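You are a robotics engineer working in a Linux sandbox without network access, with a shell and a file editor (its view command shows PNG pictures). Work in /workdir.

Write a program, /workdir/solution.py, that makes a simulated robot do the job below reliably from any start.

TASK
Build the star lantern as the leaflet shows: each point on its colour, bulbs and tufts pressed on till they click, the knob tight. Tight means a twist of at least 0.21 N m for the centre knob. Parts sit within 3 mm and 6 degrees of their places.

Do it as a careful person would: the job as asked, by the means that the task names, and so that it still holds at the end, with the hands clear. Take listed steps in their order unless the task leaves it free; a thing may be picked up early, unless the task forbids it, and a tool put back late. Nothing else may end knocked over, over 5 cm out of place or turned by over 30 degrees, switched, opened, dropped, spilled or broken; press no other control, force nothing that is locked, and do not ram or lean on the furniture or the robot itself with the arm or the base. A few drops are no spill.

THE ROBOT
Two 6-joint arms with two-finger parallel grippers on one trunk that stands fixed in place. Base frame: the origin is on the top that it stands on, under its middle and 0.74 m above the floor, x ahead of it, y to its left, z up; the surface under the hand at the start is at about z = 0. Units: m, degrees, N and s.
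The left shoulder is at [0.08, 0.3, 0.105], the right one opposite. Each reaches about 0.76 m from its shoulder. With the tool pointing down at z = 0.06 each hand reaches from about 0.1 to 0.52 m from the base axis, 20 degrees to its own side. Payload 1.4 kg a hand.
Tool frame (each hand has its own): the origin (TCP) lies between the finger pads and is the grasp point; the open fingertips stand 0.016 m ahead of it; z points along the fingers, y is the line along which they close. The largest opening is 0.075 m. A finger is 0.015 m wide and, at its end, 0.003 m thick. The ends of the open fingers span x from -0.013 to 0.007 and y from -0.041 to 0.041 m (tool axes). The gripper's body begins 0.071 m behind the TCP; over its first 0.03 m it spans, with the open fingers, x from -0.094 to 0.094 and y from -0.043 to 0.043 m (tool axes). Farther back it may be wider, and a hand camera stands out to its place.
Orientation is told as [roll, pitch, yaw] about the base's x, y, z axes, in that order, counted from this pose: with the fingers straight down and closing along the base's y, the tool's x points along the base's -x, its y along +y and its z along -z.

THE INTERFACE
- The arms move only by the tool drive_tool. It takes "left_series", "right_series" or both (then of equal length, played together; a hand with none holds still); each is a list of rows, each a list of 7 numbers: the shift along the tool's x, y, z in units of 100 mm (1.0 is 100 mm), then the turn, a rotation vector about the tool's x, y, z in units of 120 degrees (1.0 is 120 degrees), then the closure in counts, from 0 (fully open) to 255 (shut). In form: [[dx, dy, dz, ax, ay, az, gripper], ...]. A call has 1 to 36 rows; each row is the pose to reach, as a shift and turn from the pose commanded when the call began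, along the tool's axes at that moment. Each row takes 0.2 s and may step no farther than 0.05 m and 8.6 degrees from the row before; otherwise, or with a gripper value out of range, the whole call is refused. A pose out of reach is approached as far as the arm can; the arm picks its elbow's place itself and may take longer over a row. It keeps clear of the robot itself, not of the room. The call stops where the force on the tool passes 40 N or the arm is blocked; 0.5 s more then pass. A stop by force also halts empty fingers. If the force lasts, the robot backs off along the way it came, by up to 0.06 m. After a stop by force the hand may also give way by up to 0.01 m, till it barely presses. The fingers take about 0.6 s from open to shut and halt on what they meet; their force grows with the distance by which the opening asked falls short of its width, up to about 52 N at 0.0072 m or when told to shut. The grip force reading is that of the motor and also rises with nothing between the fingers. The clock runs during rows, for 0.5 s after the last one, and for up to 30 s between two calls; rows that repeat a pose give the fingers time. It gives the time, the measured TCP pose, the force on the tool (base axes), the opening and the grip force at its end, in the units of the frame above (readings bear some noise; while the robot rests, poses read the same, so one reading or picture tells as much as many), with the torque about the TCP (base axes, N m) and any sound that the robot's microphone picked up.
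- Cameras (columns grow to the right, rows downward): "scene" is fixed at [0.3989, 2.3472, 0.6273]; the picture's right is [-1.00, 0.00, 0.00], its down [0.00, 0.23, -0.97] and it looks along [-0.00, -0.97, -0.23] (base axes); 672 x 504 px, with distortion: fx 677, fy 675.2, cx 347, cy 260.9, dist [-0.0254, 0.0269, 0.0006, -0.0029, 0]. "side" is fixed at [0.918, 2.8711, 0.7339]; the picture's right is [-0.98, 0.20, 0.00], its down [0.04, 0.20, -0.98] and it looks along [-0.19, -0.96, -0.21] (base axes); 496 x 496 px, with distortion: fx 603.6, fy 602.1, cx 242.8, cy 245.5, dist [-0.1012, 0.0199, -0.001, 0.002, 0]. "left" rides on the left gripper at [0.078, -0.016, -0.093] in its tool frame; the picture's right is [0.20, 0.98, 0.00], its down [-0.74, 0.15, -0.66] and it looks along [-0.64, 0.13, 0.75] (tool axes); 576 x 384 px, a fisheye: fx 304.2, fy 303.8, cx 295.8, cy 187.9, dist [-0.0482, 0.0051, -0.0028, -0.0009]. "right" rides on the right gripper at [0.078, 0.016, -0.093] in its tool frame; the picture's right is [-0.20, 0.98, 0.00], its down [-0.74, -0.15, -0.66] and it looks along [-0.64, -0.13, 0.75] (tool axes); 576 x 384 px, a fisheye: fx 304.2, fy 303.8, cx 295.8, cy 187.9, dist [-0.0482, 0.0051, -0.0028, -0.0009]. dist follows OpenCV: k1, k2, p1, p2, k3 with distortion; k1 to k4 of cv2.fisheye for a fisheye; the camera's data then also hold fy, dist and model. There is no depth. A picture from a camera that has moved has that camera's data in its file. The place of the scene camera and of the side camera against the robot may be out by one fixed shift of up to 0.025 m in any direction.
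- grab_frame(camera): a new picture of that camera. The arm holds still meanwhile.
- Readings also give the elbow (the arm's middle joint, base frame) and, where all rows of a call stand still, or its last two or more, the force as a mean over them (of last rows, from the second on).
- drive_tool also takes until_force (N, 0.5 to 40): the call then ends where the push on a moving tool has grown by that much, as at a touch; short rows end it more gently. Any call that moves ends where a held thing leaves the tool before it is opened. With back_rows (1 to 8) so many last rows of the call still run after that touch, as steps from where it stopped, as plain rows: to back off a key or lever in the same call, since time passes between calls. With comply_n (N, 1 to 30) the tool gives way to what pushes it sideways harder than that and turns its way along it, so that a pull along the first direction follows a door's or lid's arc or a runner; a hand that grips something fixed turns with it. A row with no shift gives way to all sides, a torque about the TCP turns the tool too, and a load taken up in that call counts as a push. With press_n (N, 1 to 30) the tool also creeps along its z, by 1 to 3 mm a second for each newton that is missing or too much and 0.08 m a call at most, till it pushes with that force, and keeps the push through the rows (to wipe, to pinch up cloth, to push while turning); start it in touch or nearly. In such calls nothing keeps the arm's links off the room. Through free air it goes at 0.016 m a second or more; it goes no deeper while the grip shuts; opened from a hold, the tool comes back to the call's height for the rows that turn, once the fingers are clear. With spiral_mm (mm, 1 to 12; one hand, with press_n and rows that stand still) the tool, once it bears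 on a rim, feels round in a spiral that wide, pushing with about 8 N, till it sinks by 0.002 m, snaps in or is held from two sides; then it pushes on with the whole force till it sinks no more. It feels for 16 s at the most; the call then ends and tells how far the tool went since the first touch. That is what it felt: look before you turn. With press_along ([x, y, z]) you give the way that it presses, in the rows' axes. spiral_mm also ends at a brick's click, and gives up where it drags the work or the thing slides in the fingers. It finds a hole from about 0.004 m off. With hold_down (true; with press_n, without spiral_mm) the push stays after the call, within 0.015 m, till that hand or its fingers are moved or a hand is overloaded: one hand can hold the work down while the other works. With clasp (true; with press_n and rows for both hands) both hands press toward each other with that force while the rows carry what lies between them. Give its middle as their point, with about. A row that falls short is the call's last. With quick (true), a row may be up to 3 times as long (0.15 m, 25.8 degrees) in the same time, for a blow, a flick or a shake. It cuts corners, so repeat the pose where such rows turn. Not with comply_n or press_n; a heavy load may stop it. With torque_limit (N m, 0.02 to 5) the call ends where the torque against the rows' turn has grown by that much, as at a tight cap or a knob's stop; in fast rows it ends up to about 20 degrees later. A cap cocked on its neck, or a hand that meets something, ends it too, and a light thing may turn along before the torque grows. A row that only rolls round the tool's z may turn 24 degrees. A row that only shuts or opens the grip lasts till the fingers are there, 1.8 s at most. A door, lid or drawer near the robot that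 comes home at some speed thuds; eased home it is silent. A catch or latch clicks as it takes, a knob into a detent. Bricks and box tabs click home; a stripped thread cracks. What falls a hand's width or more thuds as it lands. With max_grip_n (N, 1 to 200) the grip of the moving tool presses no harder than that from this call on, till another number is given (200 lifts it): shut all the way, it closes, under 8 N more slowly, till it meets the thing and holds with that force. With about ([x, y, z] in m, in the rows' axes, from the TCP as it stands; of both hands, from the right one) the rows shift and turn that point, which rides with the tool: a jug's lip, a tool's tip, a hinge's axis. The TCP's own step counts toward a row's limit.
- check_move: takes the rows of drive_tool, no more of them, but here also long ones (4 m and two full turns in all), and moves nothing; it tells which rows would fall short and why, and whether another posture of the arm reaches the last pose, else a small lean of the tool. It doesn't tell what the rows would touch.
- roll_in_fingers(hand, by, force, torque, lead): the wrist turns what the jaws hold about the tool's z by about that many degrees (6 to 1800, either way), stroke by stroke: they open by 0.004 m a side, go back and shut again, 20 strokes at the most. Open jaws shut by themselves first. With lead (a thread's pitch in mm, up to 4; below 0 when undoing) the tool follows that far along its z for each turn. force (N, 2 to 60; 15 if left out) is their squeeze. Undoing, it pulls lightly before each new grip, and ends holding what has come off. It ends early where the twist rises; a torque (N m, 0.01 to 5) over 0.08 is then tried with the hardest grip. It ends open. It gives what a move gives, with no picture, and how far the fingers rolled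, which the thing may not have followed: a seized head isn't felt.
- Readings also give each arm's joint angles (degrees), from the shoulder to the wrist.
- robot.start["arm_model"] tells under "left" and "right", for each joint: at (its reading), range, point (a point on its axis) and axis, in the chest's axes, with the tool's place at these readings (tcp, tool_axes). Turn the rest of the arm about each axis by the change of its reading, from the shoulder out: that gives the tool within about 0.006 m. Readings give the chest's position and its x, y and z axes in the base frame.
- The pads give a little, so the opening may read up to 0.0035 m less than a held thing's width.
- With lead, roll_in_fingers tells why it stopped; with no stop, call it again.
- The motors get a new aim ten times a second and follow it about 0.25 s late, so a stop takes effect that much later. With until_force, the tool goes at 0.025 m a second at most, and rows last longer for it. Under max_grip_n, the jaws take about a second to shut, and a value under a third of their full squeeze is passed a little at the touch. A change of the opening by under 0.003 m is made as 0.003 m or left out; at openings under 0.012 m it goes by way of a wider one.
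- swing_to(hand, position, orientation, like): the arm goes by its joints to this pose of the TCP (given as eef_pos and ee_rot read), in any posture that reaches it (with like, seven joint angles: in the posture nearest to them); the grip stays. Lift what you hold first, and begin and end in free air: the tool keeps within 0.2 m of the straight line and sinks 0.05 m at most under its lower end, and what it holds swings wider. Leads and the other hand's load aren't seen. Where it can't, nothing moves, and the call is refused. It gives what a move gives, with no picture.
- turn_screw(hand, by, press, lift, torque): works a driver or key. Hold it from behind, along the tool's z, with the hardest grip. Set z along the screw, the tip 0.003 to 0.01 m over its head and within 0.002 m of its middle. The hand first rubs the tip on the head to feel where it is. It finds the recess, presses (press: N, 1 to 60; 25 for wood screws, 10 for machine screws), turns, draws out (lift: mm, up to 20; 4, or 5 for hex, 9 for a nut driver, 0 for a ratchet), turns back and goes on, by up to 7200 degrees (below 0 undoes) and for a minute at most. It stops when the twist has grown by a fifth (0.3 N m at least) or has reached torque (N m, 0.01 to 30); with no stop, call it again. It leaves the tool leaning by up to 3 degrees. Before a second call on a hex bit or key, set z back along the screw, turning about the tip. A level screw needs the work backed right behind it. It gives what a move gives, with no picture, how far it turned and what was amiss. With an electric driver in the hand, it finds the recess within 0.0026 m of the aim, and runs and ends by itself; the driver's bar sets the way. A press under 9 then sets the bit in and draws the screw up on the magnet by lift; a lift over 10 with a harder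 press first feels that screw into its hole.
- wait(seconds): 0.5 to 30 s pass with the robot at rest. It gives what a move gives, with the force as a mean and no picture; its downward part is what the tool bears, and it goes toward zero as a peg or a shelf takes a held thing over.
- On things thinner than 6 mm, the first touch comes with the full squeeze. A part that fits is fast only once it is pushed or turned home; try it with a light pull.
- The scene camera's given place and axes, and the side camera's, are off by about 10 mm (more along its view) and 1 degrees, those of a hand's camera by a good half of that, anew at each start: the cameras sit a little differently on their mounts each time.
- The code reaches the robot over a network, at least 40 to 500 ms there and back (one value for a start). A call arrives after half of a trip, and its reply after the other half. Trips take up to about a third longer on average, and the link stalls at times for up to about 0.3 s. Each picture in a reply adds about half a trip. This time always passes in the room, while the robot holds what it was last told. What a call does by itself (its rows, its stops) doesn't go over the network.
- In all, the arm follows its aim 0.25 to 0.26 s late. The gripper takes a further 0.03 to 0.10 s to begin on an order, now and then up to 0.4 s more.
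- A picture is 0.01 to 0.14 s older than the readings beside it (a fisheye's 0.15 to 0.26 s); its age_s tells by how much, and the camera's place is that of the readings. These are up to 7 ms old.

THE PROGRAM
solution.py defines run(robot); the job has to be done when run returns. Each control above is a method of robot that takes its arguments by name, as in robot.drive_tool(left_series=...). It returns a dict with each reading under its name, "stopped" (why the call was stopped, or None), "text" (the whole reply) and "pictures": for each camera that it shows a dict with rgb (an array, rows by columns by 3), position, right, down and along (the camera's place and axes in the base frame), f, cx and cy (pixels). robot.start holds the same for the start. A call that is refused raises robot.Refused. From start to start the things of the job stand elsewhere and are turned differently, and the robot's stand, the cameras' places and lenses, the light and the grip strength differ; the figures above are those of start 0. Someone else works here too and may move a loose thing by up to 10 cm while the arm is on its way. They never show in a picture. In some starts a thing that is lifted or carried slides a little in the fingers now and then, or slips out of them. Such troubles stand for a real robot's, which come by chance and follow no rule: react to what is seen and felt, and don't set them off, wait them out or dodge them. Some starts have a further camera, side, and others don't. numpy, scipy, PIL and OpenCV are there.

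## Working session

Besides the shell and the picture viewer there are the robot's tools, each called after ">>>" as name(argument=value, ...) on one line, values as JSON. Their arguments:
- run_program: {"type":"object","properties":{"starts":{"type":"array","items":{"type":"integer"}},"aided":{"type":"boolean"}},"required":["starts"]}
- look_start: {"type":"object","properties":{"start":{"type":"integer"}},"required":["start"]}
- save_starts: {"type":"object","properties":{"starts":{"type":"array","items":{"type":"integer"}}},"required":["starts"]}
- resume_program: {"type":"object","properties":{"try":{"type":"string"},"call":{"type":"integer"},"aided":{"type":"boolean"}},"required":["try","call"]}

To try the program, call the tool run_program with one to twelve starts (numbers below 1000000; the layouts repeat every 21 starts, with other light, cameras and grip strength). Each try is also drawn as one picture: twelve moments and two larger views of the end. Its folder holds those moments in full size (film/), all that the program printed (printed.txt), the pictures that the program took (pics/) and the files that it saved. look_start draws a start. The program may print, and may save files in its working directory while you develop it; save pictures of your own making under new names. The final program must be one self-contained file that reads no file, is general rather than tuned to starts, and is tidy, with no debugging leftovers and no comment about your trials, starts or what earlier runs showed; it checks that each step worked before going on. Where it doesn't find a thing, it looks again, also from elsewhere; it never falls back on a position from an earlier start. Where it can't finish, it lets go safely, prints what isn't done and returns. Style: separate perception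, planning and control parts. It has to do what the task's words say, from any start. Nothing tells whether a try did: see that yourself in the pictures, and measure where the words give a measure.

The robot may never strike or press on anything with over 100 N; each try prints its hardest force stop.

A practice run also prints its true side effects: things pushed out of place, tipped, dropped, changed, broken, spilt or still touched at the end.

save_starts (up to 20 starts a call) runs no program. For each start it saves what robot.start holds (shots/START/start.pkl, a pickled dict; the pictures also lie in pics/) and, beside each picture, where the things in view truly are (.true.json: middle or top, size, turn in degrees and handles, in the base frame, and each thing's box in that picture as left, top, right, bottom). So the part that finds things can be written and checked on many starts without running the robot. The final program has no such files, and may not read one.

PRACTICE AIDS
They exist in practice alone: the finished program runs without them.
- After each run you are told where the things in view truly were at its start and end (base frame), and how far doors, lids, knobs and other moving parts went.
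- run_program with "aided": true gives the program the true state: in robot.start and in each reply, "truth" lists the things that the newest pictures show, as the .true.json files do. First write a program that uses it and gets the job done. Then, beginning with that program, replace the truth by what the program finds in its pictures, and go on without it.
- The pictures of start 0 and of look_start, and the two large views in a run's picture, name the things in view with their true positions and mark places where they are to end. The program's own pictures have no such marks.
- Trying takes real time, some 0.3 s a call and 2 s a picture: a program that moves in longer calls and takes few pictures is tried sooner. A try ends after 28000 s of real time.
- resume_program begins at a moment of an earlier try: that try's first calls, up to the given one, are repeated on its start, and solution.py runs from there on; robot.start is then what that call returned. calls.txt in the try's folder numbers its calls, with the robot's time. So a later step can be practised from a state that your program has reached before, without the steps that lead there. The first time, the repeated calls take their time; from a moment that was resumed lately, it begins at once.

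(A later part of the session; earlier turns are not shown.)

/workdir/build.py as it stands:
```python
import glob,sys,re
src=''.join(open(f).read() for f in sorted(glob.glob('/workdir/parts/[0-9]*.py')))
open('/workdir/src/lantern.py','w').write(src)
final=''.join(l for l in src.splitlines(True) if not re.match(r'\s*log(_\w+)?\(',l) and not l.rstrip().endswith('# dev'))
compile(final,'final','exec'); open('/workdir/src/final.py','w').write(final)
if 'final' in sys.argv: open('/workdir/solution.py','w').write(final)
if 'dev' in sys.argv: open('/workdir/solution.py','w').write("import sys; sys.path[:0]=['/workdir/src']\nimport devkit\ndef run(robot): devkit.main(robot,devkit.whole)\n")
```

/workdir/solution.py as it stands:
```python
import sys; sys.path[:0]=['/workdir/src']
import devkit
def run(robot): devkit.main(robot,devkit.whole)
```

```bash
cd /workdir && cat parts/70_task.py
```

```text
# =============================================================================
# The job
# =============================================================================

STEPS = (["bulb"] * 5 + [f"{colour} point" for colour in ("yellow", "red", "white", "blue", "green")]
         + ["rosette", "knob", "tightening"] + ["tuft"] * 5)
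TRIES, SLIDES, AWKWARD_SEAT, AWKWARD_CARRY = 20, 8, 2.5, 10.5


def kit():
    things = [Thing("frame", frame_shape()), Thing("leaflet", leaflet_shape()), Thing("block", block_shape())]
    things += [Thing("point", point_shape(colour), colour) for colour in ARM_COLOURS]
    things += [Thing("rosette", rosette_shape()), Thing("knob", knob_shape())]
    return things + [Thing(kind, shape) for kind, shape in (("tuft", tuft_shape()), ("bulb", bulb_shape())) for _ in range(5)]


class Builder:
    """Takes the leaflet's steps in their order, and each again after a trouble."""

    def __init__(self, rig):
        self.rig, self.world, self.frame, self.hands = rig, rig.world, rig.frame, Hands(rig)
        self.steps, self.twists = list(STEPS), []
        self.part = self.seat = self.plan = None
        self.failed, self.last_seen, self.slides_left = [], {}, SLIDES

    def loose(self, name):
        return [thing for thing in self.world.things if thing.name == name and thing not in self.frame.mounted]

    def free_seats(self, name):
        used = [part.seat[:2, 3] for part in self.frame.mounted if part.name == name]
        return [seat for seat in SEATS[name] if all(np.linalg.norm(seat[:2, 3] - other) > 0.01 for other in used)]

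    def choose(self, name):
        """The loose part of this name that lies on a seat, else the one that is the easiest to mount; and its seat."""
        parts, seats = [thing for thing in self.loose(name) if thing.pose is not None], self.free_seats(name)
        for part, seat in itertools.product(parts, seats):
            if np.linalg.norm((self.frame.pose @ seat - part.pose)[:2, 3]) < 0.02:
                return part, seat

        def costs(thing, place):
            return np.array([grip_costs(room, thing.kind, place).min(1) for room in self.rig.rooms_for(thing).values()])

        sources = np.array([costs(part, part.pose) for part in parts])
        targets = np.array([costs(parts[0], self.frame.pose @ seat) for seat in seats])
        table = (sources[:, None] + targets).min((2, 3)).clip(None, 50)
        order = min(itertools.permutations(range(len(seats)), len(parts)), key=lambda o: (table[range(len(o)), o] ** 2).sum())
        first = table[range(len(order)), order].argmin()
        return parts[first], seats[order[first]]

    def locate(self, name):
        """Looks for the frame and for the loose parts of a name, if they are not known."""
        for kind in dict.fromkeys(("frame", name)):
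            things = self.loose(kind)
            unknown = [thing for thing in things if thing.pose is None]
            if unknown and (kind in self.last_seen or unknown == things):
                look_for(self.rig, unknown, self.last_seen.pop(kind, None))

    def take_arm(self, hand):
        """The arm that is to work, once the other one is out of its way."""
        self.rig.park(self.rig.other(self.rig.arms[hand]))
        return self.rig.arms[hand]

    def lose(self, thing):
        """Gives up the place of a thing, to look for it round there."""
        self.last_seen[thing.name] = (self.rig.arms[thing.holder].tool if thing.holder else thing.pose)[:3, 3]
        for other in list(filter(in_block, self.world.standing())) if in_block(thing) else [thing]:
            self.world.forget(other)

    def shift_frame(self, band):
        """Slides the frame toward a band of distances from an arm, if there is room; returns whether it did."""
        shift = plan_frame_shift(self.world, self.frame, band) if self.slides_left else None
        handle = [self.frame, *(part for part in self.frame.mounted if part.kind in ("rosette", "knob"))][-1]
        plan = None if shift is None else plan_slide(self.rig.rooms_for(handle), handle.kind, handle.pose, shift)
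        if plan:
            log("== slide", plan[0], self.frame.pose[:2, 3], shift * 1000)
            self.slides_left -= 1
            self.hands.slide_frame(self.take_arm(plan[0]), handle, plan[1], shift)
            self.lose(self.frame)
        return plan is not None

    def bring_point_nearer(self, point):
        """Draws a far point toward an arm if there is room; returns whether it did."""
        places = nearer_places(self.world, self.rig.rooms_for(point), point)
        plan = plan_draw(places, self.rig.rooms_for(point, opening=2 * MM), point)
        if plan:
            log("== draw", plan[0], point.pose[:2, 3], plan[3] * 1000)
            self.hands.draw(self.take_arm(plan[0]), point, *plan[1:])
        return plan is not None

    def rests_on_seat(self, part, seat):
        """Whether a part that needs no fastening has been seen at its place."""
        sideways, height, turned = self.hands.off_seat(None, part, seat)
        return part.kind in RESTING and sideways < 0.003 and abs(height) < 0.0035 and turned < 5 * DEG

    def fetch(self, name):
        """Picks up the next part of a name, unless it is at its place or something has first to be brought nearer."""
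        self.part, self.seat = self.choose(name)
        if self.rests_on_seat(self.part, self.seat):
            self.world.attach(self.part, self.frame, self.seat)
            return
        rooms, goal, self.plan = self.rig.rooms_for(self.part), self.frame.pose @ self.seat, None
        awkward = min(grip_costs(room, self.part.kind, goal).min() for room in rooms.values()) > AWKWARD_SEAT
        if self.shift_frame(BEST_REACH if awkward or len(self.failed) > 2 else FAIR_REACH):
            return
        self.plan = plan_transfer(self.world, rooms, self.part, goal, self.failed)
        far = self.plan is None or self.plan.cost > AWKWARD_CARRY + 2 * len(self.failed)
        if far and self.part.kind == "point" and not tipped(self.part) and self.bring_point_nearer(self.part):
            return
        if self.plan is None:
            raise Trouble(f"the {name} is out of reach")
        arm = self.take_arm(self.plan.hand)
        log("==", name, arm.hand, "cost", round(self.plan.cost, 1), "pitch", round(self.plan.pitch / DEG), self.part.pose[:2, 3], "" if self.plan.staging is None else self.plan.staging[:2, 3])
        self.hands.pick(arm, self.part, self.plan.grip)

    def deliver(self):
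        """Takes the held part to its seat; to the table instead if it is to be gripped anew."""
        part, staging = self.part, self.plan.staging
        arm = self.take_arm(part.holder)
        target = self.frame.pose @ self.seat if staging is None else staging
        place = easiest_turn(self.rig.rooms_for(part)[arm.hand], part, target, staging is None)
        if place is None or self.failed.count(self.plan) > 1 + (part.kind == "bulb"):
            self.put_away(arm, part)
            self.lose(part)
        elif staging is None:
            self.hands.mount(arm, part, inverse(self.frame.pose) @ place)
        else:
            self.hands.set_down(arm, part, place)

    def put_away(self, arm, part):
        place = easiest_spot(self.world, self.rig.rooms_for(part)[arm.hand], part)
        if place is None:
            raise Trouble(f"there is no place to put the {part.name} down")
        self.hands.set_down(arm, part, place)

    def tighten(self):
        knob = next(part for part in self.frame.mounted if part.kind == "knob")
        self.plan = plan_stroke(self.rig.rooms_for(knob), knob, self.failed)
        if self.plan is None:
            raise Trouble("no hand can turn the knob")
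        log("== tighten", self.plan.hand, np.array([self.plan.pitch, self.plan.heading, self.plan.sweep]) / DEG)
        self.hands.tighten(self.take_arm(self.plan.hand), knob, self.plan, self.twists)

    def recover(self, trouble):
        """Gets the hands clear and gives up the places of things that have gone."""
        log("!! TROUBLE", trouble)
        gone = [trouble.doubted] if trouble.doubted else []
        if not isinstance(trouble, Missing):
            self.failed.append(self.plan)
        for arm in self.rig.arms.values():
            if np.abs(arm.angles - PARKED).max() > 8 * DEG:
                gone += filter(None, [self.hands.back_off(arm)])
        for thing in dict.fromkeys(gone):
            self.lose(self.frame if thing in self.frame.mounted else thing)

    def take_step(self, name):
        left = len(self.loose(name))
        self.failed, self.plan = [], None
        for _ in range(TRIES):
            try:
                self.locate(name)
                if name == "tightening":
                    return self.tighten()
                if self.part and self.part.holder:
                    self.deliver()
                else:
                    self.fetch(name)
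            except Trouble as trouble:
                self.recover(trouble)
            if len(self.loose(name)) < left:
                return None
        raise Trouble(f"the {name} fails again and again")

    def build(self):
        while self.steps:
            self.take_step(self.steps[0])
            self.steps.pop(0)
            log_step(self)

    def let_go(self):
        """Puts down what a hand still holds and takes both hands away from the work."""
        for arm in self.rig.arms.values():
            with suppress(Trouble, self.rig.robot.Refused):
                if self.rig.held(arm):
                    self.put_away(arm, self.rig.held(arm))
            with suppress(Trouble, self.rig.robot.Refused):
                self.rig.park(arm)


def run(robot):
    builder = Builder(Rig(robot, World(kit())))
    try:
        look_round(builder.rig)
        builder.build()
    except (Trouble, robot.Refused) as trouble:
        print(f"Giving up: {trouble}. Not done: {', '.join(builder.steps)}.")
    else:
        print("The lantern is built.")
    finally:
        builder.let_go()
```

```bash
cd /workdir && cat parts/68_skills.py
```

```text
# =============================================================================
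# Handling the parts
# =============================================================================

HELD_SPREAD = np.array([1.0 * MM, 0.3 * MM, 0.6 * MM, 0.4 * DEG, 1.0 * DEG, 1.5 * DEG])
SET_SPREAD = np.array([2 * MM, 2 * MM, 0.5 * MM, 0.3 * DEG, 0.3 * DEG, 2 * DEG])
# The rim that each kind has to pass on the way down: its height above the seat, and the aim's tolerance.
RIMS = {kind: np.array(sizes) * MM for kind, sizes in
        {"bulb": (10, 0.6), "tuft": (10.2, 0.6), "point": (7, 1.0), "rosette": (24.2, 0.6), "knob": (7, 0.6)}.items()}
REST_SPREAD = np.array([2.5 * MM, 2.5 * MM, 2 * MM, 1.5 * DEG, 1.5 * DEG, 3 * DEG])
BESIDE, OVER_POINTS = 0.01, 0.056
# Where to try for a hole in turn, ahead of the hand and to its left (mm).
TRIALS = ((0, 0), (0, 0), (-1.6, 0), (1.6, 0), (0, 1.6), (0, -1.6), (-3.2, 0), (3.2, 0))
CLICK_FORCES = (10, 16, 22, 27, 32, 36, 39, 39)
DRAWING_FORCE = 3
THREAD_PITCH, TIGHT, SNUG = 1.25 * MM, 0.36, 0.08


class Hands:
    """Picks parts up, sets them down and mounts them."""

    def __init__(self, rig):
        self.rig, self.world, self.frame = rig, rig.world, rig.frame

    @staticmethod
    def grips(arm, thing):
        return -0.005 < arm.opening - GRIPS[thing.kind][1] * MM < 0.003

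    def close_on(self, arm, thing):
        arm.fingers(0, max_grip_n=GRIPS[thing.kind][2])
        log("opening", arm.opening, arm.reply[arm.hand + "_grip_force"])
        if not self.grips(arm, thing):
            arm.fingers(approach_opening(thing.kind))
            raise Trouble(f"the fingers did not close on the {thing.name}", thing)

    def line_up(self, arm, point, goal, tolerance, things, with_yaw=False):
        """Looks and trims until a picture shows that a point of the tool will come down as in the pose goal()."""
        for slack in (1, 1, 1.5, 2, 3):
            self.rig.look(arm, *things)
            log("miss", arm.miss(point(), goal(), with_yaw) * 1000)
            if arm.miss(point(), goal(), with_yaw) < slack * tolerance:
                return
            arm.settle(point(), goal(), 0.7 * tolerance, with_yaw)
        raise Trouble("the hand does not line up")

    def grasp(self, arm, thing, grip):
        """Closes the fingers on a thing; returns its pose in the tool's axes."""
        def over(height):
            return shifted(above_table(thing.pose @ grip), (UP + thing.pose[:3, 2] * [0.5, 0.5, 0]) * height)

        clear = min(apply(thing.pose, thing.shape.corners)[:, 2].max() - apply(over(0), FINGERTIPS)[:, 2].min(), 0.035) + 0.008
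        arm.closure = closure_for(approach_opening(thing.kind))
        self.rig.approach(arm, lambda: over(clear), thing)
        arm.line(over(clear))
        self.rig.look(arm, thing)
        arm.line(over(0.005))
        self.line_up(arm, lambda: PAD, lambda: over(0), 0.0012, [thing])
        arm.dip(arm.aim(PAD, over(0.0005))[1])
        self.rig.look(arm, thing)
        held = inverse(arm.tool) @ thing.pose
        log("grip off", difference(arm.tool, over(0)) * ([1000] * 3 + [1 / DEG] * 3))
        self.close_on(arm, thing)
        return squeezed(held)

    def pick(self, arm, thing, grip):
        held = self.grasp(arm, thing, grip)
        self.world.put(thing, held, HELD_SPREAD * [1, 1, 1, 1, 1, 1 + 3 * (thing.kind == "point")], arm.hand)
        arm.rise(0.06)
        self.rig.look(arm, thing)
        log("held", difference(thing.pose, inverse(grip)) * ([1000] * 3 + [1 / DEG] * 3))
        if not self.grips(arm, thing):
            raise Trouble(f"the {thing.name} has slipped out")

    def release(self, arm, thing):
        """Lets go and lifts the hand; returns whether a picture shows the thing where it was left."""
        arm.fingers((GRIPS[thing.kind][1] + 14) * MM)
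        arm.rise(0.045)
        return thing in self.rig.look(arm, thing)

    def set_down(self, arm, thing, place):
        def over(height):
            return shifted(place @ inverse(thing.pose), UP * height)

        self.rig.hover(arm, over(0.03))
        self.rig.look(arm, thing)
        arm.line(over(0.006))
        arm.dip(arm.aim(thing.pose[:3, 3], over(-0.004))[1])
        arm.push(thing.pose[:3, 3], over(0), 2)
        arm.rest()
        off = difference(arm.tool @ thing.pose, place)
        log("set down", off * ([1000] * 3 + [1 / DEG] * 3))
        if off[2] > 0.007:
            raise Trouble(f"something lies under the {thing.name}")
        self.world.put(thing, nudged(place, off * [1, 1, 0, 0, 0, 1]), SET_SPREAD)
        self.release(arm, thing)

    def slide_frame(self, arm, handle, grip, shift):
        """Slides the frame over the table by a handle in its middle."""
        centre = self.grasp(arm, handle, grip)[:3, 3]
        arm.line(shifted(arm.tool, shift))
        arm.rest()
        self.world.put(self.frame, flat_pose(*apply(arm.tool, centre[None])[0, :2], yaw_of(self.frame.pose)), 2 * SET_SPREAD)
        arm.fingers(approach_opening(handle.kind))
        arm.rise(0.045)

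    def draw(self, arm, point, tip, touch, shift):
        """Draws a point over the table with the shut fingers' tip pressed lightly on its top."""
        def over(height):
            return shifted(point.pose @ touch, UP * height)

        arm.closure = closure_for(0)
        self.rig.approach(arm, lambda: over(0.022), point)
        arm.line(over(0.008))
        self.line_up(arm, lambda: tip, lambda: over(0), 0.002, [point])
        arm.dip(arm.aim(tip, over(0))[1])
        arm.push(tip, over(0), DRAWING_FORCE)
        start = arm.tool
        log("touch", (apply(start, tip[None])[0] - point.pose[:3, 3]) * 1000)
        path = np.array([shifted(start, shift * share) for share in np.linspace(0, 1, 20)[1:]])
        arm.follow(arm.calibration.solve(path)[0], load=arm.pressing(tip, DRAWING_FORCE))
        moved = np.diff(apply(np.array([start, arm.tool]), tip[None]), axis=0)[0, 0] * [1, 1, 0]
        log("drawn", shift * 1000, moved * 1000, apply(arm.tool, tip[None])[0, 2] * 1000)
        self.rig.look(arm)  # dev
        self.world.put(point, shifted(point.pose, moved), NEW_SPREAD)
        arm.rise(0.04)
        self.rig.verify(arm, point)

    def off_seat(self, arm, thing, seat):
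        """How far a part lies from a seat on the frame: sideways, upward and in its turn."""
        off = inverse(self.frame.pose @ seat) @ (arm.tool @ thing.pose if thing.holder else thing.pose)
        log_seat(arm, thing, self.frame.pose @ seat)
        return np.hypot(*off[:2, 3]), off[2, 3], lean_of(off) if thing.shape.round else np.linalg.norm(difference(off, pose())[3:])

    def sink(self, arm, point, seat):
        """Lowers a point between its neighbours, outward of its seat where there is more room."""
        def over(height):
            return self.frame.pose @ seat @ pose([BESIDE, 0, height]) @ inverse(point.pose)

        self.rig.approach(arm, lambda: over(OVER_POINTS), self.frame, point)
        arm.line(over(OVER_POINTS))
        self.line_up(arm, lambda: point.pose[:3, 3], lambda: over(OVER_POINTS - 0.005), 0.003, [self.frame, point], True)
        arm.line(over(0.014))
        self.rig.look(arm, point)
        if self.off_seat(arm, point, seat)[1] > 0.024:
            raise Trouble(f"the {point.name} catches on the way down")

    def enter(self, arm, thing, seat, aside):
        """Lets a held part down on its seat, aiming aside of it; returns whether it goes in."""
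        def over(height):
            return shifted(self.frame.pose @ seat @ inverse(thing.pose), aside + UP * height)

        rim, tolerance = RIMS[thing.kind]
        arm.line(over(rim + 0.005))
        if self.off_seat(arm, thing, seat)[1] > rim + 0.015:
            raise Trouble(f"something is in the way of the {thing.name}")
        self.line_up(arm, lambda: thing.pose[:3, 3], lambda: over(rim - MM), tolerance, [self.frame, thing], not thing.shape.round)
        tip = thing.pose[:3, 3]
        arm.dip(arm.aim(tip, over(rim - 0.003))[1])
        log_seat(arm, thing, self.frame.pose @ seat, "dipped")
        arm.follow(np.linspace(arm.angles, arm.aim(tip, over(0)), 4)[1:])
        arm.push(tip, over(0), 4)
        sideways, height, _ = self.off_seat(arm, thing, seat)
        if height < -0.004 or sideways > 0.008:
            raise Trouble(f"the {thing.name} has come down beside its seat")
        if thing.kind == "knob":
            self.twist(arm, (arm.tool @ thing.pose)[:3, 3], 45 * DEG, 6)
            return self.stays_down(arm)
        if abs(height - rim) < 0.0045 and thing.shape.round:
            self.world.touch(arm.state(), thing, self.frame, height - rim)
        return height < max(rim / 2, rim - 0.006)

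    @staticmethod
    def stays_down(arm):
        """Whether what the hand grips holds against a light pull."""
        arm.rest()
        start = arm.tool
        arm.line(shifted(start, UP * 0.008))
        risen = arm.tool[2, 3] - start[2, 3]
        log("risen", risen * 1000)
        arm.line(start)
        return risen < 0.005

    @staticmethod
    def click(arm, thing, goal, clicks):
        """Presses a part ever harder till the microphone has counted more than so many clicks; returns whether it has."""
        tip, slanted = thing.pose[:3, 3], too_slanted(thing.kind, pitch_of(arm.tool))
        for force in CLICK_FORCES[:1 if slanted else None]:
            if arm.clicks > clicks:
                break
            arm.push(tip, goal, force, max_grip_n=max(GRIPS[thing.kind][2], 1.35 * force))
            log("pressed", force, arm.clicks - clicks, arm.reply[arm.hand + "_wrist_force"])
        arm.push(tip, goal, 3)
        if arm.clicks == clicks and not slanted:
            raise Trouble(f"the {thing.name} does not click")
        return arm.clicks > clicks

    def mount(self, arm, thing, seat):
        """Sets a held part on a seat of the frame, makes it fast if its kind needs that and the grip allows, and lets go."""
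        if thing.kind == "point":
            self.sink(arm, thing, seat)
        else:
            above = shifted(seat, UP * (RIMS[thing.kind][0] + 0.005))
            self.rig.approach(arm, lambda: self.frame.pose @ above @ inverse(thing.pose), self.frame, thing)
        axes, clicks = turn(2, bearing(arm.tool[:3, 1]) - np.pi / 2)[:, :2], arm.clicks
        if not any(self.enter(arm, thing, seat, axes @ trial * MM) for trial in TRIALS):
            raise Trouble(f"the {thing.name} does not go on its seat")
        fast = thing.kind == "knob" or thing.kind in PRESSED and self.click(arm, thing, self.frame.pose @ seat @ inverse(thing.pose), clicks)
        arm.rest()
        self.world.loosen(self.frame, NUDGE)
        if fast:
            self.world.attach(thing, self.frame, shifted(seat, UP * 0.006 * (thing.kind == "knob")))
        else:
            self.world.put_on(thing, self.frame, seat, REST_SPREAD)
        if not (self.release(arm, thing) or fast):
            self.rig.verify(arm, thing)

    @staticmethod
    def twist(arm, centre, angle, press):
        """Turns the hand clockwise about the upright axis through centre, pressing down there."""
        start = arm.tool
        turns = -np.linspace(0, angle, int(angle / (5 * DEG)) + 2)[1:]
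        path = arm.calibration.solve(pose(centre, turn(2, turns)) @ pose(-centre) @ start)[0]
        arm.follow(path, 3, arm.pressing(apply(inverse(start), centre[None])[0], press))

    def turn_knob(self, arm, knob, sweep, twists):
        """Turns the gripped knob by sweep or till it is tight, noting its twists; returns the angle and whether it is."""
        turned = 0.0
        while True:
            resistance = twists[-1] - np.median(twists) if len(twists) > 4 else 0.0
            if turned > sweep - 4 * DEG or (turned and resistance > TIGHT):
                return turned, resistance > TIGHT
            step, press = (8 * DEG, 14) if resistance > SNUG else (25 * DEG, 8)
            step = min(step, sweep - turned)
            self.twist(arm, knob.pose[:3, 3], step, press)
            twists.append(arm.twist_about(knob.pose[:3, 3]))
            turned += step

    def tighten(self, arm, knob, stroke, twists):
        """Screws the knob down stroke by stroke; twists holds what the wrist has felt of it so far."""
        def at(angle, height):
            return pose(knob.pose[:3, 3] + UP * height) @ grip_pose("knob", angle, stroke.pitch)

        heading, sweep, turned = stroke.heading, stroke.sweep, stroke.sweep / 2
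        arm.closure = closure_for(approach_opening("knob"))
        self.rig.approach(arm, lambda: at(heading - turned, 0.012), self.frame, knob)
        arm.line(at(heading - turned, 0.006))
        for _ in range(int(2700 * DEG / sweep)):
            arm.follow(arm.calibration.solve(np.array([at(angle, 0.006) for angle in heading - np.linspace(turned, 0, 30)[1:]]))[0])
            self.world.loosen(self.frame, NUDGE)
            self.line_up(arm, lambda: PAD, lambda: at(heading, 0), 0.001, [self.frame, knob])
            arm.dip(arm.aim(PAD, at(heading, 0.002))[1])
            self.close_on(arm, knob)
            count = len(twists)  # dev
            turned, tight = self.turn_knob(arm, knob, sweep, twists)
            log("knob", round(turned / DEG), (inverse(self.frame.pose) @ knob.pose)[:3, 3] * 1000, yaw_of(self.frame.pose) / DEG, np.array(twists[count:]))
            lowered = shifted(knob.seat, -UP * THREAD_PITCH * turned / (2 * np.pi))
            self.world.attach(knob, self.frame, max(lowered, SEATS["knob"][0], key=lambda seat: seat[2, 3]))
            arm.rest()
            if tight:
                self.world.loosen(knob, np.r_[0, 0, 2 * MM, 0, 0, 0])
                if self.release(arm, knob) and self.off_seat(arm, knob, SEATS["knob"][0])[1] > 0.003:
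                    raise Trouble("the knob binds before it is down")
                return
            arm.fingers(approach_opening("knob"))
        raise Trouble("the knob does not get tight")

    def back_off(self, arm):
        """Lifts the hand clear after a trouble; returns the part that has slipped out of it, if any."""
        thing = self.rig.held(arm)
        with suppress(Trouble):
            arm.rest()
            if thing is None and arm.closure == CLOSURES[0]:
                arm.fingers(arm.opening + 0.016)
            arm.rise(np.clip(0.13 - arm.tool[2, 3], 0.005, 0.07))
        return thing if thing and not self.grips(arm, thing) else None
```

```bash
cd /workdir && cat parts/60_control.py parts/65_rig.py
```

```text
# =============================================================================
# Control
# =============================================================================

FRICTION = np.array([0.35, 0.24, 0.53, 0.65, 0.75, 0.75]) * DEG
FRICTION_PER_LOAD = np.array([0, 0.138, 0.08, 0.27, 0.28, 0]) * DEG
SAG = np.array([0, 0.06, 0.02, 0.025, 0, 0])
AIM_SCATTER = np.array([0.4, 0.6, 0.8, 0.5, 0.3, 0.3]) * DEG
OPENINGS, CLOSURES = (0, 0.008, 0.016, 0.028, 0.04, 0.057, 0.075), (255, 230, 200, 160, 120, 60, 0)
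ROW_SHIFT, ROW_TURN, MOST_ROWS = 0.046, 8 * DEG, 36


class Trouble(Exception):
    """A step did not go as planned; doubted is a thing that has to be looked for anew."""

    def __init__(self, text, doubted=None):
        super().__init__(text)
        self.doubted = doubted


class Missing(Trouble):
    """A thing is not where it was."""

    def __init__(self, thing):
        super().__init__(f"the {thing.name} is not where it was", thing)


def friction(weight):
    """How far a joint's command has to lead before the joint moves."""
    return FRICTION + FRICTION_PER_LOAD * np.abs(weight)


def closure_for(opening):
    return float(np.interp(opening, OPENINGS, CLOSURES))


class Arm:
    """Drives one arm by its joints, with the friction and the give of each allowed for."""

    def __init__(self, robot, hand, world):
        self.robot, self.hand, self.world = robot, hand, world
        self.calibration, self.chain = world.arms[hand], CHAINS[hand]
        self.command = self.joints_in(robot.start)
        self.links = self.command - give(-gravity(self.chain, self.command))
        self.closure, self.clicks = 0, 0
        self.learnt = np.zeros((3, 6))
        self.read(robot.start)

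    def joints_in(self, reply):
        rot = Rotation.from_euler("xyz", reply[f"{self.hand}_ee_rot"], degrees=True).as_matrix() @ DOWN
        return self.chain.solve(pose(reply[f"{self.hand}_eef_pos"], rot))[0]

    def read(self, reply):
        """Takes in a reply; a link stays where it was for as long as the slack of its joint allows."""
        self.reply, self.motors, self.opening = reply, self.joints_in(reply), reply[f"{self.hand}_opening"]
        self.clicks += any(line.startswith("heard:") and ("snap" in line or "click" in line) for line in reply["text"].splitlines())
        weight, lead = gravity(self.chain, self.motors), self.command - self.motors
        limit = np.maximum(friction(weight), np.abs(lead) - AIM_SCATTER)
        most, least = (give(STIFFNESS * np.clip(lead + s * AIM_SCATTER, -limit, limit) - weight) for s in (1, -1))
        self.links = np.clip(self.links, self.motors - most, self.motors - least)
        self.world.follow(self.hand, self.motors)

    @property
    def angles(self):
        return self.motors + self.calibration.lead(self.motors - self.links)

    @property
    def tool(self):
        return self.calibration.tool(self.angles)

    def state(self, picture=None):
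        return View(self.hand, picture, self.motors, self.motors - self.links, self.opening)

    def view(self):
        return self.state(Picture(self.robot.grab_frame(camera=self.hand)["pictures"][self.hand]))

    def twist_about(self, point):
        """The torque on the tool about the upright axis through a point."""
        force, torque = (self.reply[f"{self.hand}_wrist_{name}"] for name in ("force", "torque"))
        return torque[2] + np.cross(self.tool[:3, 3] - point, force)[2]

    def rows(self, start, commands):
        """The rows of one call that lead from the command start through these commands."""
        moves = inverse(self.chain.tool(start)) @ self.chain.tool(np.array(commands))
        turns = Rotation.from_matrix(moves[:, :3, :3]).as_rotvec() / (120 * DEG)
        return {f"{self.hand}_series": np.c_[moves[:, :3, 3] * 10, turns, np.full(len(moves), self.closure)].tolist()}

    def steps_between(self, a, b, speed=1.0):
        """How many rows it takes from one set of joint values to another."""
        tools = self.chain.tool(np.linspace(a, b, 9))
        steps = np.array([difference(p, q) for p, q in itertools.pairwise(tools)]).reshape(-1, 2, 3)
        return int((8 * np.linalg.norm(steps, axis=2) / (ROW_SHIFT, ROW_TURN)).max() / speed) + 1

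    def drive(self, commands, **options):
        """Plays joint commands, a row each."""
        commands = np.clip(commands, self.chain.low + DEG / 2, self.chain.high - DEG / 2)
        commands = np.vstack([np.linspace(a, b, self.steps_between(a, b) + 1)[1:]
                              for a, b in itertools.pairwise([self.command, *commands])])
        for part in np.array_split(commands, (len(commands) - 1) // MOST_ROWS + 1):
            reply = self.robot.drive_tool(**self.rows(self.command, part), **options)
            self.command = self.joints_in(reply) if reply["stopped"] else part[-1]
            self.read(reply)
            if reply["stopped"]:
                log("STOP", reply["stopped"])
                self.regain()
                raise Trouble(reply["stopped"])

    def regain(self):
        """Makes the robot's commanded pose the one where the arm stands."""
        self.command, self.learnt[0] = self.motors, 0
        with suppress(self.robot.Refused):
            self.read(self.robot.swing_to(hand=self.hand, position=list(self.reply[f"{self.hand}_eef_pos"]),
                                          orientation=list(self.reply[f"{self.hand}_ee_rot"])))

    def command_for(self, angles, sense=0, load=0.0):
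        """The command that brings the links to angles, each moving in its sense, against a load on the joints."""
        weight = gravity(self.chain, angles)
        lead = sense * friction(weight) + self.learnt[sense, range(6)] + (load - SAG * weight) / STIFFNESS
        return angles - self.calibration.lead(give(STIFFNESS * lead - weight)) + lead

    def follow(self, path, hold=2, load=lambda angles: 0.0):
        """Carries the links through path, a row for each of its points; returns the sense of their last steps."""
        at, commands = self.angles, []
        for angles in path:
            sense = np.where(np.abs(angles - at) > 0.02 * DEG, np.sign(angles - at), 0).astype(int)
            at = np.where(sense, angles, at)
            commands.append(self.command_for(at, sense, load(at)))
        before = self.angles  # dev
        self.drive(commands + commands[-1:] * hold)
        log_move(self, before, at, sense)
        return sense

    def travel(self, waypoints, speed=0.8):
        self.learnt[0] = 0
        self.follow(np.vstack([np.linspace(a, b, self.steps_between(a, b, speed) + 1)[1:] for a, b in itertools.pairwise(waypoints)]))
        if np.any(np.abs(self.command - self.motors) > friction(gravity(self.chain, self.motors)) + 2.5 * DEG):
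            log("SHORT", (self.command - self.motors) / DEG)
            self.regain()

    def line(self, goal):
        """Moves the tool straight to a pose."""
        start = self.tool
        twist = difference(goal, start)
        count = int(max(np.linalg.norm(twist[:3]) / 0.008, np.linalg.norm(twist[3:]) / (4 * DEG))) + 2
        self.follow(self.calibration.solve(np.array([nudged(start, twist * s) for s in np.arange(1, count + 1) / count]))[0])

    def aim(self, point, goal, with_yaw=False):
        """Joint values at which a point of the tool lies as in the tool pose goal, by shoulder and wrist alone."""
        angles, target = self.angles, apply(goal, point[None])[0]
        axes, joints = ([0, 1, 2, 5], [1, 3, 4, 5]) if with_yaw else ([0, 1, 2], [1, 3, 4])
        for _ in range(3):
            tool = self.calibration.tool(angles)
            miss = np.r_[target - apply(tool, point[None])[0], difference(goal, tool)[3:]]
            slopes = self.chain.jacobian(angles, apply(self.chain.tool(angles), point[None])[0])
            angles[joints] += np.linalg.solve(slopes[axes][:, joints], miss[axes])
        return angles

    def miss(self, point, goal, with_yaw=False):
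        """How far off its goal the point would come down by the shoulder alone."""
        step = (self.aim(point, goal, with_yaw) - self.angles)[3:]
        slopes = self.chain.jacobian(self.angles, apply(self.chain.tool(self.angles), point[None])[0])[:, 3:]
        return np.linalg.norm(np.r_[slopes[:2] @ step, with_yaw * 0.05 * slopes[5] @ step])

    def settle(self, point, goal, tolerance, with_yaw=False):
        """Trims the wrist until the shoulder alone will bring the point down on its goal; learns what each joint needs."""
        for _ in range(14):
            if self.miss(point, goal, with_yaw) < tolerance:
                return
            step = (self.aim(point, goal, with_yaw) - self.angles) * [0, 0, 0, 1, 1, 1]
            step[np.abs(step) * [0, 0, 0, 0.22, 0.17, 0.07] < tolerance / 2] = 0
            before = self.angles  # dev
            target = self.angles + 0.85 * step
            sense = self.follow([target])
            error = np.where(sense, 0.2 * np.clip(target - self.angles, -0.6 * DEG, 0.6 * DEG), 0.7 * (target - self.angles))
            self.learnt[sense, range(6)] = np.clip(self.learnt[sense, range(6)] + error, -2 * DEG, 2 * DEG)
            log("trim", step[3:] / DEG, (self.angles - before) / DEG, self.learnt[:, 2:5].ravel() / DEG, level=2)

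    def dip(self, shoulder, rows=3):
        """Turns the shoulder alone to an angle."""
        self.follow(np.linspace(self.angles, self.angles + (shoulder - self.angles[1]) * np.eye(6)[1], rows + 1)[1:])

    def pressing(self, point, force):
        """The joint torques, by posture, with which a point of the tool pushes straight down."""
        return lambda angles: -force * self.chain.jacobian(angles, apply(self.chain.tool(angles), point[None])[0])[2]

    def push(self, point, goal, force, **options):
        """Pushes down with a point of the tool, where the tool pose goal has it. A stop only ends the push."""
        angles = self.aim(point, goal)
        with suppress(Trouble):
            self.drive([self.command_for(angles, 0, self.pressing(point, force)(angles))] * 3, **options)

    def rise(self, height):
        """Lifts the tool straight up, by as much of a height as the arm can."""
        tools = np.array([shifted(self.tool, UP * height * share) for share in (1, 0.75, 0.5, 0.25)])
        self.line(tools[(self.calibration.solve(tools)[1] > 0).argmax()])

    def rest(self):
        self.drive([self.command_for(self.angles)] * 3)

    def fingers(self, opening, **options):
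        """Sets the fingers while the links stay where they are."""
        self.closure = closure_for(opening)
        self.drive([self.command_for(self.angles)] * 6, **options)


PARKED = np.array([0, -35, 105, 70, 0, 0]) * DEG
TRAVEL_FLOOR, SEARCH_FLOOR = 0.02, 0.07
NUDGE = np.array([MM, MM, 0, 0, 0, 0.5 * DEG])


class Rig:
    """Both arms among the things: moves that keep clear, and looks that keep the world up to date."""

    def __init__(self, robot, world):
        self.robot, self.world = robot, world
        self.arms = {hand: Arm(robot, hand, world) for hand in CHAINS}
        self.frame, self.leaflet, self.block = (next(t for t in world.things if t.kind == k) for k in ("frame", "leaflet", "block"))
        self.rng = np.random.default_rng(0)
        self.samples, self.view = {}, None

    def other(self, arm):
        return next(other for other in self.arms.values() if other is not arm)

    def held(self, arm):
        return next((thing for thing in self.world.things if thing.holder == arm.hand), None)

    def room(self, arm, floor=TRAVEL_FLOOR):
        other, held = self.other(arm), self.held(arm)
        balls = arm_balls(other.chain, other.angles, hand_balls(other.chain.side, other.opening, coarse=True))
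        return Room(self.world, arm.hand, arm.opening, balls, held and load_balls(held, held.pose), floor=floor)

    def go(self, arm, choices, floor=TRAVEL_FLOOR):
        """Takes the arm to the first of these joint values that it finds a way to."""
        room = self.room(arm, floor)
        for angles in choices[:4]:
            route = room.route(arm.angles, angles, self.rng)
            if route is not None:
                arm.travel(route)
                return
        raise Trouble("there is no free way for the arm")

    def hover(self, arm, tool):
        """Takes the hand to a little above a tool pose."""
        angles, margins = arm.calibration.solve(np.array([shifted(tool, UP * h) for h in (0.04, 0.025, 0.012, 0)]))
        self.go(arm, angles[(margins > DEG) & (self.room(arm).body_gap(angles) > 0)])

    def face(self, arm, thing, sample):
        """Turns the arm's camera on a thing; sample is a view by it with the hand as it is."""
        self.go(arm, lookouts_on(self.world, self.room(arm, SEARCH_FLOOR), sample, arm.angles, thing, self.rng), SEARCH_FLOOR)

    def look(self, arm, *things):
        """Takes a picture and fits these things and the lantern in it; returns those that it bears out."""
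        self.view = arm.view()
        landmarks = [t for t in self.frame.landmarks if t.pose is not None and expected(self.world, self.view, t)]
        return [thing for thing in dict.fromkeys((*landmarks, *things)) if track(self.world, self.view, thing).good]

    def verify(self, arm, thing, *others):
        """Makes sure that a thing is where it is thought to be, if need be from elsewhere; returns whether the arm has stayed."""
        for attempt in range(3):
            if attempt:
                self.face(arm, thing, self.view)
            self.world.loosen(thing, NUDGE / 2 if thing is self.frame and not attempt else 4 * NUDGE)
            if set(self.look(arm, thing, *others)) & set(thing.landmarks):
                return not attempt
        raise Missing(thing)

    def approach(self, arm, tool, thing, *others):
        """Takes the hand over the pose tool() and makes sure of the thing there."""
        self.hover(arm, tool())
        if not self.verify(arm, thing, *others):
            self.hover(arm, tool())

    def park(self, arm):
        if np.abs(arm.angles - PARKED).max() > 8 * DEG:
            self.go(arm, [PARKED])

    def rooms_for(self, thing, opening=None):
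        """Each arm's room for handling a thing while the other arm is parked."""
        rooms = {}
        for hand, arm in self.arms.items():
            other = self.other(arm).chain
            balls = arm_balls(other, PARKED, hand_balls(other.side, 0, coarse=True))
            rooms[hand] = Room(self.world, hand, opening or approach_opening(thing.kind), balls, ignore=thing)
        return rooms
```

```bash
cd /workdir && cat parts/67_survey.py && cat src/devkit.py
```

```text
# =============================================================================
# Looking round
# =============================================================================

class Survey:
    """Finds things by looking where the table has not been seen well yet."""

    def __init__(self, rig, area=AREA, fallen=False):
        self.rig, self.world, self.area, self.fallen = rig, rig.world, area, fallen
        self.cells = table_grid((area[0][1] - area[0][0]) / 28, area) + UP * 0.02
        self.seen = np.zeros(len(self.cells))
        self.views, self.doubts = [], 0

    def take(self, arm):
        """Takes a picture; it also has to show the frame at its place, once that is known."""
        view, frame = arm.view(), self.rig.frame
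        self.views = self.views[-23:] + [view]
        self.seen = np.maximum(self.seen, sight(self.world, view, self.world.camera(view), self.cells))
        if frame.pose is not None:
            fits = confirm(self.world, [view], frame)
            self.doubts = 0 if any(fit.good for fit in fits) else self.doubts + bool(fits)
            if self.doubts > 1:
                raise Missing(frame)
        return view

    def interest(self):
        """How much each cell is worth a look: nothing behind the wall, under the frame or out of reach."""
        worth = ~taken([t for t in self.world.standing() if t.kind == "leaflet" or t.kind == "frame" and not self.fallen], self.cells)
        worth &= np.hypot(self.cells[:, 0] - 0.06, np.abs(self.cells[:, 1]) - 0.3) < 0.85
        if self.rig.leaflet.pose is not None:
            worth &= apply(inverse(self.rig.leaflet.pose), self.cells)[:, 0] < 0.2
        centre = (0.4, 0.1) if self.rig.frame.pose is None else self.rig.frame.pose[:2, 3]
        return worth * np.clip((0.7 - np.linalg.norm(self.cells[:, :2] - centre, axis=1)) / 0.2, 0.05, 1)

    def explore(self, arms):
        """Takes the one picture that shows the most that is new."""
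        offers, interest = [], self.interest()
        for arm in arms:
            angles, cameras = lookouts(self.rig.room(arm, SEARCH_FLOOR), self.rig.rng)
            gains = (sight(self.world, self.rig.samples[arm.hand], cameras[:250], self.cells) - self.seen).clip(0) @ interest
            gains /= effort(arm.angles, angles[:250])
            offers.append((gains.max(initial=0), arm, angles[np.argsort(-gains)]))
        _, arm, choices = max(offers, key=lambda offer: offer[0])
        with suppress(Trouble):
            self.rig.go(arm, choices, SEARCH_FLOOR)
        return self.take(arm)

    def find_large(self, thing, arms, tries):
        """Looks for the frame or the leaflet, in one picture after another."""
        for view in self.views[::-1] + [None] * tries:
            if find(self.world, [view or self.explore(arms)], [thing], self.area):
                return True
            if view is None and (self.interest() @ (self.seen > 0.2)) > 0.9 * self.interest().sum():
                self.seen *= 0.3
        return False

    def find_small(self, things, arms, batches):
        """Looks for the parts, with more pictures for as long as one is missing."""
        for count in batches:
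            for _ in range(count):
                self.explore(arms)
            for name in dict.fromkeys(thing.name for thing in things):
                missing = [thing for thing in things if thing.name == name and thing.pose is None]
                find(self.world, self.views, missing, self.area, self.fallen)
                for thing in missing:
                    if self.fallen and thing.pose is not None:
                        self.inspect(thing, arms)
            if all(thing.pose is not None for thing in things):
                return True
            self.seen *= 0.5
        return False

    def inspect(self, thing, arms):
        """Looks at a thing from close by and from several sides, and finds it anew in those pictures alone."""
        rig, views = self.rig, []
        for _ in range(4):
            eyes = [self.world.camera(view)[:3, 3] for view in views]
            offers = [(*close_ups(self.world, rig.room(arm), rig.samples[arm.hand], thing, eyes, rig.rng), arm) for arm in arms]
            choices, _, arm = max(offers, key=lambda offer: offer[1].max(initial=0))
            with suppress(Trouble):
                rig.go(arm, choices)
            views.append(self.take(arm))
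        area = apply(thing.pose, thing.shape.corners).mean(0)[:2, None] + np.array([-1, 1]) * (0.025 + thing.shape.radius / 2)
        self.world.forget(thing)
        log_views(self.world, views, thing, area)
        find(self.world, views, [thing], area, fallen=True)

    def calibrate(self, arm, count):
        """Learns an arm's errors from pictures of the frame taken in different postures."""
        for _ in range(count):
            self.rig.face(arm, self.rig.frame, self.rig.samples[arm.hand])
            self.take(arm)
        self.rig.go(arm, [PARKED], SEARCH_FLOOR)


def place_block(rig):
    """The block lies under the row of bulbs that stand in it."""
    row = np.array([thing.pose[:3, 3] for thing in rig.world.standing() if in_block(thing)])
    if len(row) > 1 and (rig.block.pose is None or not taken([rig.block], row).all()):
        direction = np.linalg.svd(row - row.mean(0))[2][0]
        rig.world.put(rig.block, flat_pose(*row.mean(0)[:2], bearing(direction)), np.zeros(6))


def find_all(rig, survey):
    world, arms = rig.world, list(rig.arms.values())
    for thing in (rig.frame, rig.leaflet):
        if not survey.find_large(thing, arms, 24):
            raise Trouble(f"the {thing.name} is not to be seen")
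    for arm in arms:
        survey.calibrate(arm, 5)
    world.loosen(rig.leaflet, NEW_SPREAD)
    confirm(world, survey.views, rig.leaflet)
    survey.find_small([thing for thing in world.things if thing.name in SEATS], arms, (9, 5, 5, 5, 5))
    place_block(rig)
    for thing in world.things:
        thing.home = None if thing.pose is None else thing.pose[:3, 3]


def look_round(rig):
    """Calibrates both arms and finds all things; begins anew if the frame is moved meanwhile."""
    survey = Survey(rig)
    for arm in rig.arms.values():
        rig.samples[arm.hand] = survey.take(arm)
        rig.world.fit_mount(rig.samples[arm.hand])
    for arm in rig.arms.values():
        arm.travel([arm.angles, PARKED])
    for _ in range(3):
        with suppress(Missing):
            return find_all(rig, survey)
        log("!! frame moved in survey")
        survey = Survey(rig)
        for thing in rig.world.things:
            if thing is not rig.leaflet:
                rig.world.forget(thing)
    return find_all(rig, survey)


def look_for(rig, things, near=None):
    """Finds things of one kind anew: first round a place, then on the whole table."""
    arms = list(rig.arms.values())
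    for area in ([near[:2, None] + [-0.17, 0.17]] if near is not None else []) + [AREA]:
        survey = Survey(rig, area, fallen=True)
        if things[0] is rig.frame:
            found = survey.find_large(rig.frame, arms, 10)
        else:
            found = survey.find_small(things, arms, (12, 8, 8) if area is AREA else (4, 4))
        if found:
            break
    if things[0].kind == "bulb":
        place_block(rig)
    if all(thing.pose is None for thing in things):
        raise Trouble(f"the {things[0].name} is not to be seen")
import sys,os,pickle,time,traceback; sys.path[:0]=['/workdir/tmp','/workdir/src']
from lantern import *
import lantern, lay
np.set_printoptions(precision=2,suppress=True,linewidth=190)
KIND={'star frame':'frame','lantern bulb':'bulb','tinsel tuft':'tuft','centre knob':'knob','centre rosette':'rosette'}
SHOW6=np.array([1000]*3+[1/DEG]*3)
def start_no(): return int(os.getcwd().split('start')[-1].split('_')[0])
def tpose(t):
    a=np.radians(t['yaw']); c=np.array(t['centre']); n=t['name']
    if n=='star frame': return flat_pose(c[0],c[1],a+np.pi/2)@pose([-.0065,0,0])
    P=flat_pose(c[0],c[1],a,max(t['foot_top_z'][0],0))
    return P@pose([-.0191,0,0]) if 'point' in n else P
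def true_things(s):
    out=[]
    for t in lay.things(s%21):
        n=t['name']
        if 'point' in n: c=n.split()[0]; th=Thing('point',point_shape(c),c)
        elif n in KIND: th=Thing(KIND[n],globals()[KIND[n]+'_shape']())
        else: continue
        th.true=tpose(t); out.append(th)
    return out
def true_world(s):
    T=true_things(s); W=World(T+[Thing('leaflet',leaflet_shape()),Thing('block',block_shape())])
    for t in T: W.put(t,t.true,np.array([1,1,.2,.002*1000,.002*1000,10*(not t.shape.round)])*MM)
    fr=[t for t in T if t.kind=='frame'][0]; W.put(W.things[-2],fr.true@pose([.19,0,0]),np.zeros(6))
    b=np.array([t.true[:3,3] for t in T if t.kind=='bulb']).reshape(-1,3)
    if len(b)>1: d=b[0]-b[1]; W.put(W.things[-1],flat_pose(*b.mean(0)[:2],bearing(d)),np.zeros(6))
    return W
VERB=[2]; RAW=[]; QUIET=[0]; CALLS=[0]
def _v(self):
    r=self.robot.grab_frame(camera=self.hand); d=r["pictures"][self.hand]; v=self.state(Picture(d))
    v.no=CALLS[0]; RAW.append((self.hand,d,v.motors,v.lag,v.opening)); v.raw=RAW[-1]; del RAW[:-3]; watch(r.get('truth')); TR[0]=r.get('truth'); return v
Arm.view=_v
TRUTH={}
def watch(truth):
    if isinstance(truth,dict): truth=truth.get('things',[])
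    for t in truth or []:
        n=t['name']; c=np.array(t['centre']); old=TRUTH.setdefault(n,[])
        if all(np.linalg.norm(c-o)>.008 for o in old):
            if old and (t['foot_top_z'][0]<.008 or t['tilt']>12) and (len(old)>=5 or n.split()[1] not in('bulb','tuft')): print('   TRUTH',n,t['centre'],t['yaw'],'tilt',t['tilt'],t['foot_top_z'])
            old.append(c)
def compare(W,s):
    T=true_things(s); fr=W.things[0]; A=[t for t in T if t.kind=='frame'][0].true@inverse(fr.pose); out=[]
    for t in W.things:
        if t.kind in('frame','block'): continue
        if t.pose is None: out.append(t.name+' MISSING'); continue
        if t.kind=='leaflet': rel=inverse(fr.pose)@t.pose; out.append(f'leaflet {rel[:2,3]} {yaw_of(rel)/DEG:.0f}'); continue
        e=min([np.linalg.norm((A@t.pose-u.true)[:2,3])*1000 for u in T if u.name==t.name]+[999]); out.append(f'{t.name[:4]} {e:.0f}')
    print('SURVEY',', '.join(out))
def log(*a,level=1):
    if level<=VERB[0]: print(' '*2*level+' '.join(f'{x:.2f}' if isinstance(x,float) and abs(x)>.1 else f'{x:.4f}' if isinstance(x,float) else str(x) for x in a),f'@{CALLS[0]}' if str(a[0])[:2] in('==','!!') else '')
def log_seat(arm,thing,seat,tag='seat'):
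    p=arm.tool@thing.pose if thing.holder else thing.pose; R=turn(2,bearing(arm.tool[:3,1])-np.pi/2) if arm else np.eye(3); d=difference(p,seat)
    print(f'  {tag} {thing.kind}',both(R.T)@d*SHOW6*[1,1,1,1,1,not thing.shape.round])
class Counting:
    def __init__(s,robot): s._r=robot; s.start=robot.start; s.Refused=robot.Refused
    def __getattr__(s,k):
        f=getattr(s._r,k)
        def g(**kw):
            CALLS[0]+=1; r=f(**kw)
            for l in r['text'].splitlines():
                if l.startswith('heard'): print('   ',l,f'@{CALLS[0]}')
            return r
        return g
def checkpoint(B):
    rig=B.rig; rb=rig.robot; rig.robot=None
    rig.view=None
    for a in rig.arms.values(): a.robot=None
    for v in rig.samples.values(): v.picture.__dict__.pop('colours',None); v.picture.image=v.picture.image[:,:,:1].astype(np.uint8); v.raw=None
    pickle.dump((B,CALLS[0]),open(f'ck{CALLS[0]}.pkl','wb')); rig.robot=rb
    for a in rig.arms.values(): a.robot=rb
    print(f'checkpoint {CALLS[0]} left {len(B.steps)} cpu {time.process_time():.0f}')
def restore(robot,path):
    B,CALLS[0]=pickle.load(open(path,'rb')); B.rig.robot=rb=Counting(robot)
    for a in B.rig.arms.values(): a.robot=rb
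    reshape(B.world)
    return B
def reshape(W):
    for t,u in zip(W.things,kit()): t.shape=u.shape
def begin(robot):
    if robot.start['t']>0: return restore(robot,open('/workdir/tmp/resume.txt').read().strip())
    B=Builder(Rig(Counting(robot),World(kit()))); look_round(B.rig); compare(B.world,start_no()); checkpoint(B); return B
def overlay(view,fit,text):
    im=cv2.resize(np.asarray(view.raw[1]['rgb'])[:,:,::-1],None,fx=3,fy=3,interpolation=cv2.INTER_CUBIC)
    px=getattr(fit,'pixels',view.picture.project(apply(fit.pose,fit.shape.corners)))
    for u in px: cv2.circle(im,(int((u[0]*3+1)*16),int((u[1]*3+1)*16)),20,(255,0,255),-1,cv2.LINE_AA,4)
    c=(px.min(0)+px.max(0))/2*3; h=max(np.ptp(px,axis=0).max()*3*.7,110); M=np.array([[-190/h,0,190+c[0]*190/h],[0,-190/h,190+c[1]*190/h]])
    im=cv2.warpAffine(cv2.GaussianBlur(im,(0,0),max(h/500,.3)),M,(380,380)); cv2.putText(im,text,(3,14),0,.45,(0,255,255),1); return im
SHOW=[lambda thing,fit: not fit.good]
def log_fit(world,view,thing,fit):
    if QUIET[0]: return
    if VERB[0]>=2 or not fit.good: print(f'   fit #{view.no} {thing.name} good{int(fit.good)} m{fit.match:.2f} t{fit.tint:.2f} n{fit.count}',fit.twist*SHOW6)
    n=f'{view.no:04d}_{thing.name.replace(" ","")}'
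    if not fit.good: pickle.dump((world,view.raw,world.things.index(thing)),open(f'case_{n}.pkl','wb'))
    if SHOW[0](thing,fit): cv2.imwrite(f'fit_{n}.png',overlay(view,fit,f'{view.no} {thing.name} m{fit.match:.2f} t{fit.tint:.2f} n{fit.count}'))
_find=lantern.find
OFFERS=[None]
def log_offers(offers): OFFERS[0]=offers
lantern.log_offers=log_offers
TR=[None]
def log_views(world,views,thing,area): pickle.dump((world,[v.raw for v in views],world.things.index(thing),area,TR[0]),open(f'insp_{CALLS[0]:04d}.pkl','wb'))
lantern.log_views=log_views
def _f(world,views,things,area=AREA,fallen=False):
    QUIET[0]=1; miss=[t for t in things if t.pose is None]; t0=time.process_time(); r=_find(world,views,things,area,fallen); QUIET[0]=0
    if miss: print('   find',things[0].name,len(views),'views',[np.r_[t.pose[:3,3]*1000,lean_of(t.pose)/DEG].round() for t in miss if t.pose is not None] if fallen else '',r,np.array(sorted([o[0] for o in OFFERS[0]])[::-1][:len(miss)+2]),f'{time.process_time()-t0:.0f}s')
    return r
def log_move(arm,before,at,sense):
    free=sys._getframe(2).f_code.co_name
    held=[t.kind for t in arm.world.things if t.holder==arm.hand]
    with open('moves.pkl','ab') as f: pickle.dump((CALLS[0],arm.hand,held,free,before,at,arm.angles,sense,arm.command,arm.motors,arm.learnt.copy()),f)
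lantern.log_move=log_move
lantern.find=_f; lantern.log=log; lantern.log_fit=log_fit; lantern.log_seat=log_seat; lantern.log_step=checkpoint
def whole(robot):
    B=begin(robot)
    try: B.build(); print('DONE')
    except (Trouble,robot.Refused) as e: print('GIVE UP',e,B.steps)
    B.let_go()
def main(robot,body):
    out=sys.stdout; sys.stdout=open('log.txt','w',buffering=1)
    try: body(robot)
    except Exception: traceback.print_exc(file=sys.stdout); print(traceback.format_exc()[-300:],file=out)
    sys.stdout=out
DROP=[False]; DRNG=np.random.default_rng(5); LAST=[None]
_rows=Arm.rows; _drive=Arm.drive
def _r(self,start,commands):
    out=_rows(self,start,commands); rows=out[self.hand+'_series']
    if DROP[0] is True and len(rows)>7 and any(t.holder==self.hand for t in self.world.things) and sys._getframe(4).f_code.co_name=="travel":
        k=int(DRNG.integers(0,len(rows)-5)); c=closure_for(self.opening+.008)
        for r in rows[k:]: r[6]=c
        print('   DROP at row',k,'of',len(rows),self.chain.tool(commands[min(k+2,len(rows)-1)])[:3,3]); DROP[0]='done'
    return out
def _d(self,commands,**kw):
    _drive(self,commands,**kw)
    if DROP[0]=='done':
        DROP[0]=False; self.fingers(0); raise Trouble('dropped on purpose')
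```

```bash
cd /workdir && python build.py final && wc solution.py && grep -n "log" solution.py | head
```

```text
  2563  14817 124822 solution.py
427:# A colour is a product of ramps over (log red/green, log blue/green, log green, raw brightness):
470:        red, green, blue = cv2.split(np.log(self.image + 8))
1394:        doubts.append(np.linalg.slogdet(np.eye(6) + slopes @ world.cov @ slopes.T / MM ** 2)[1])
```

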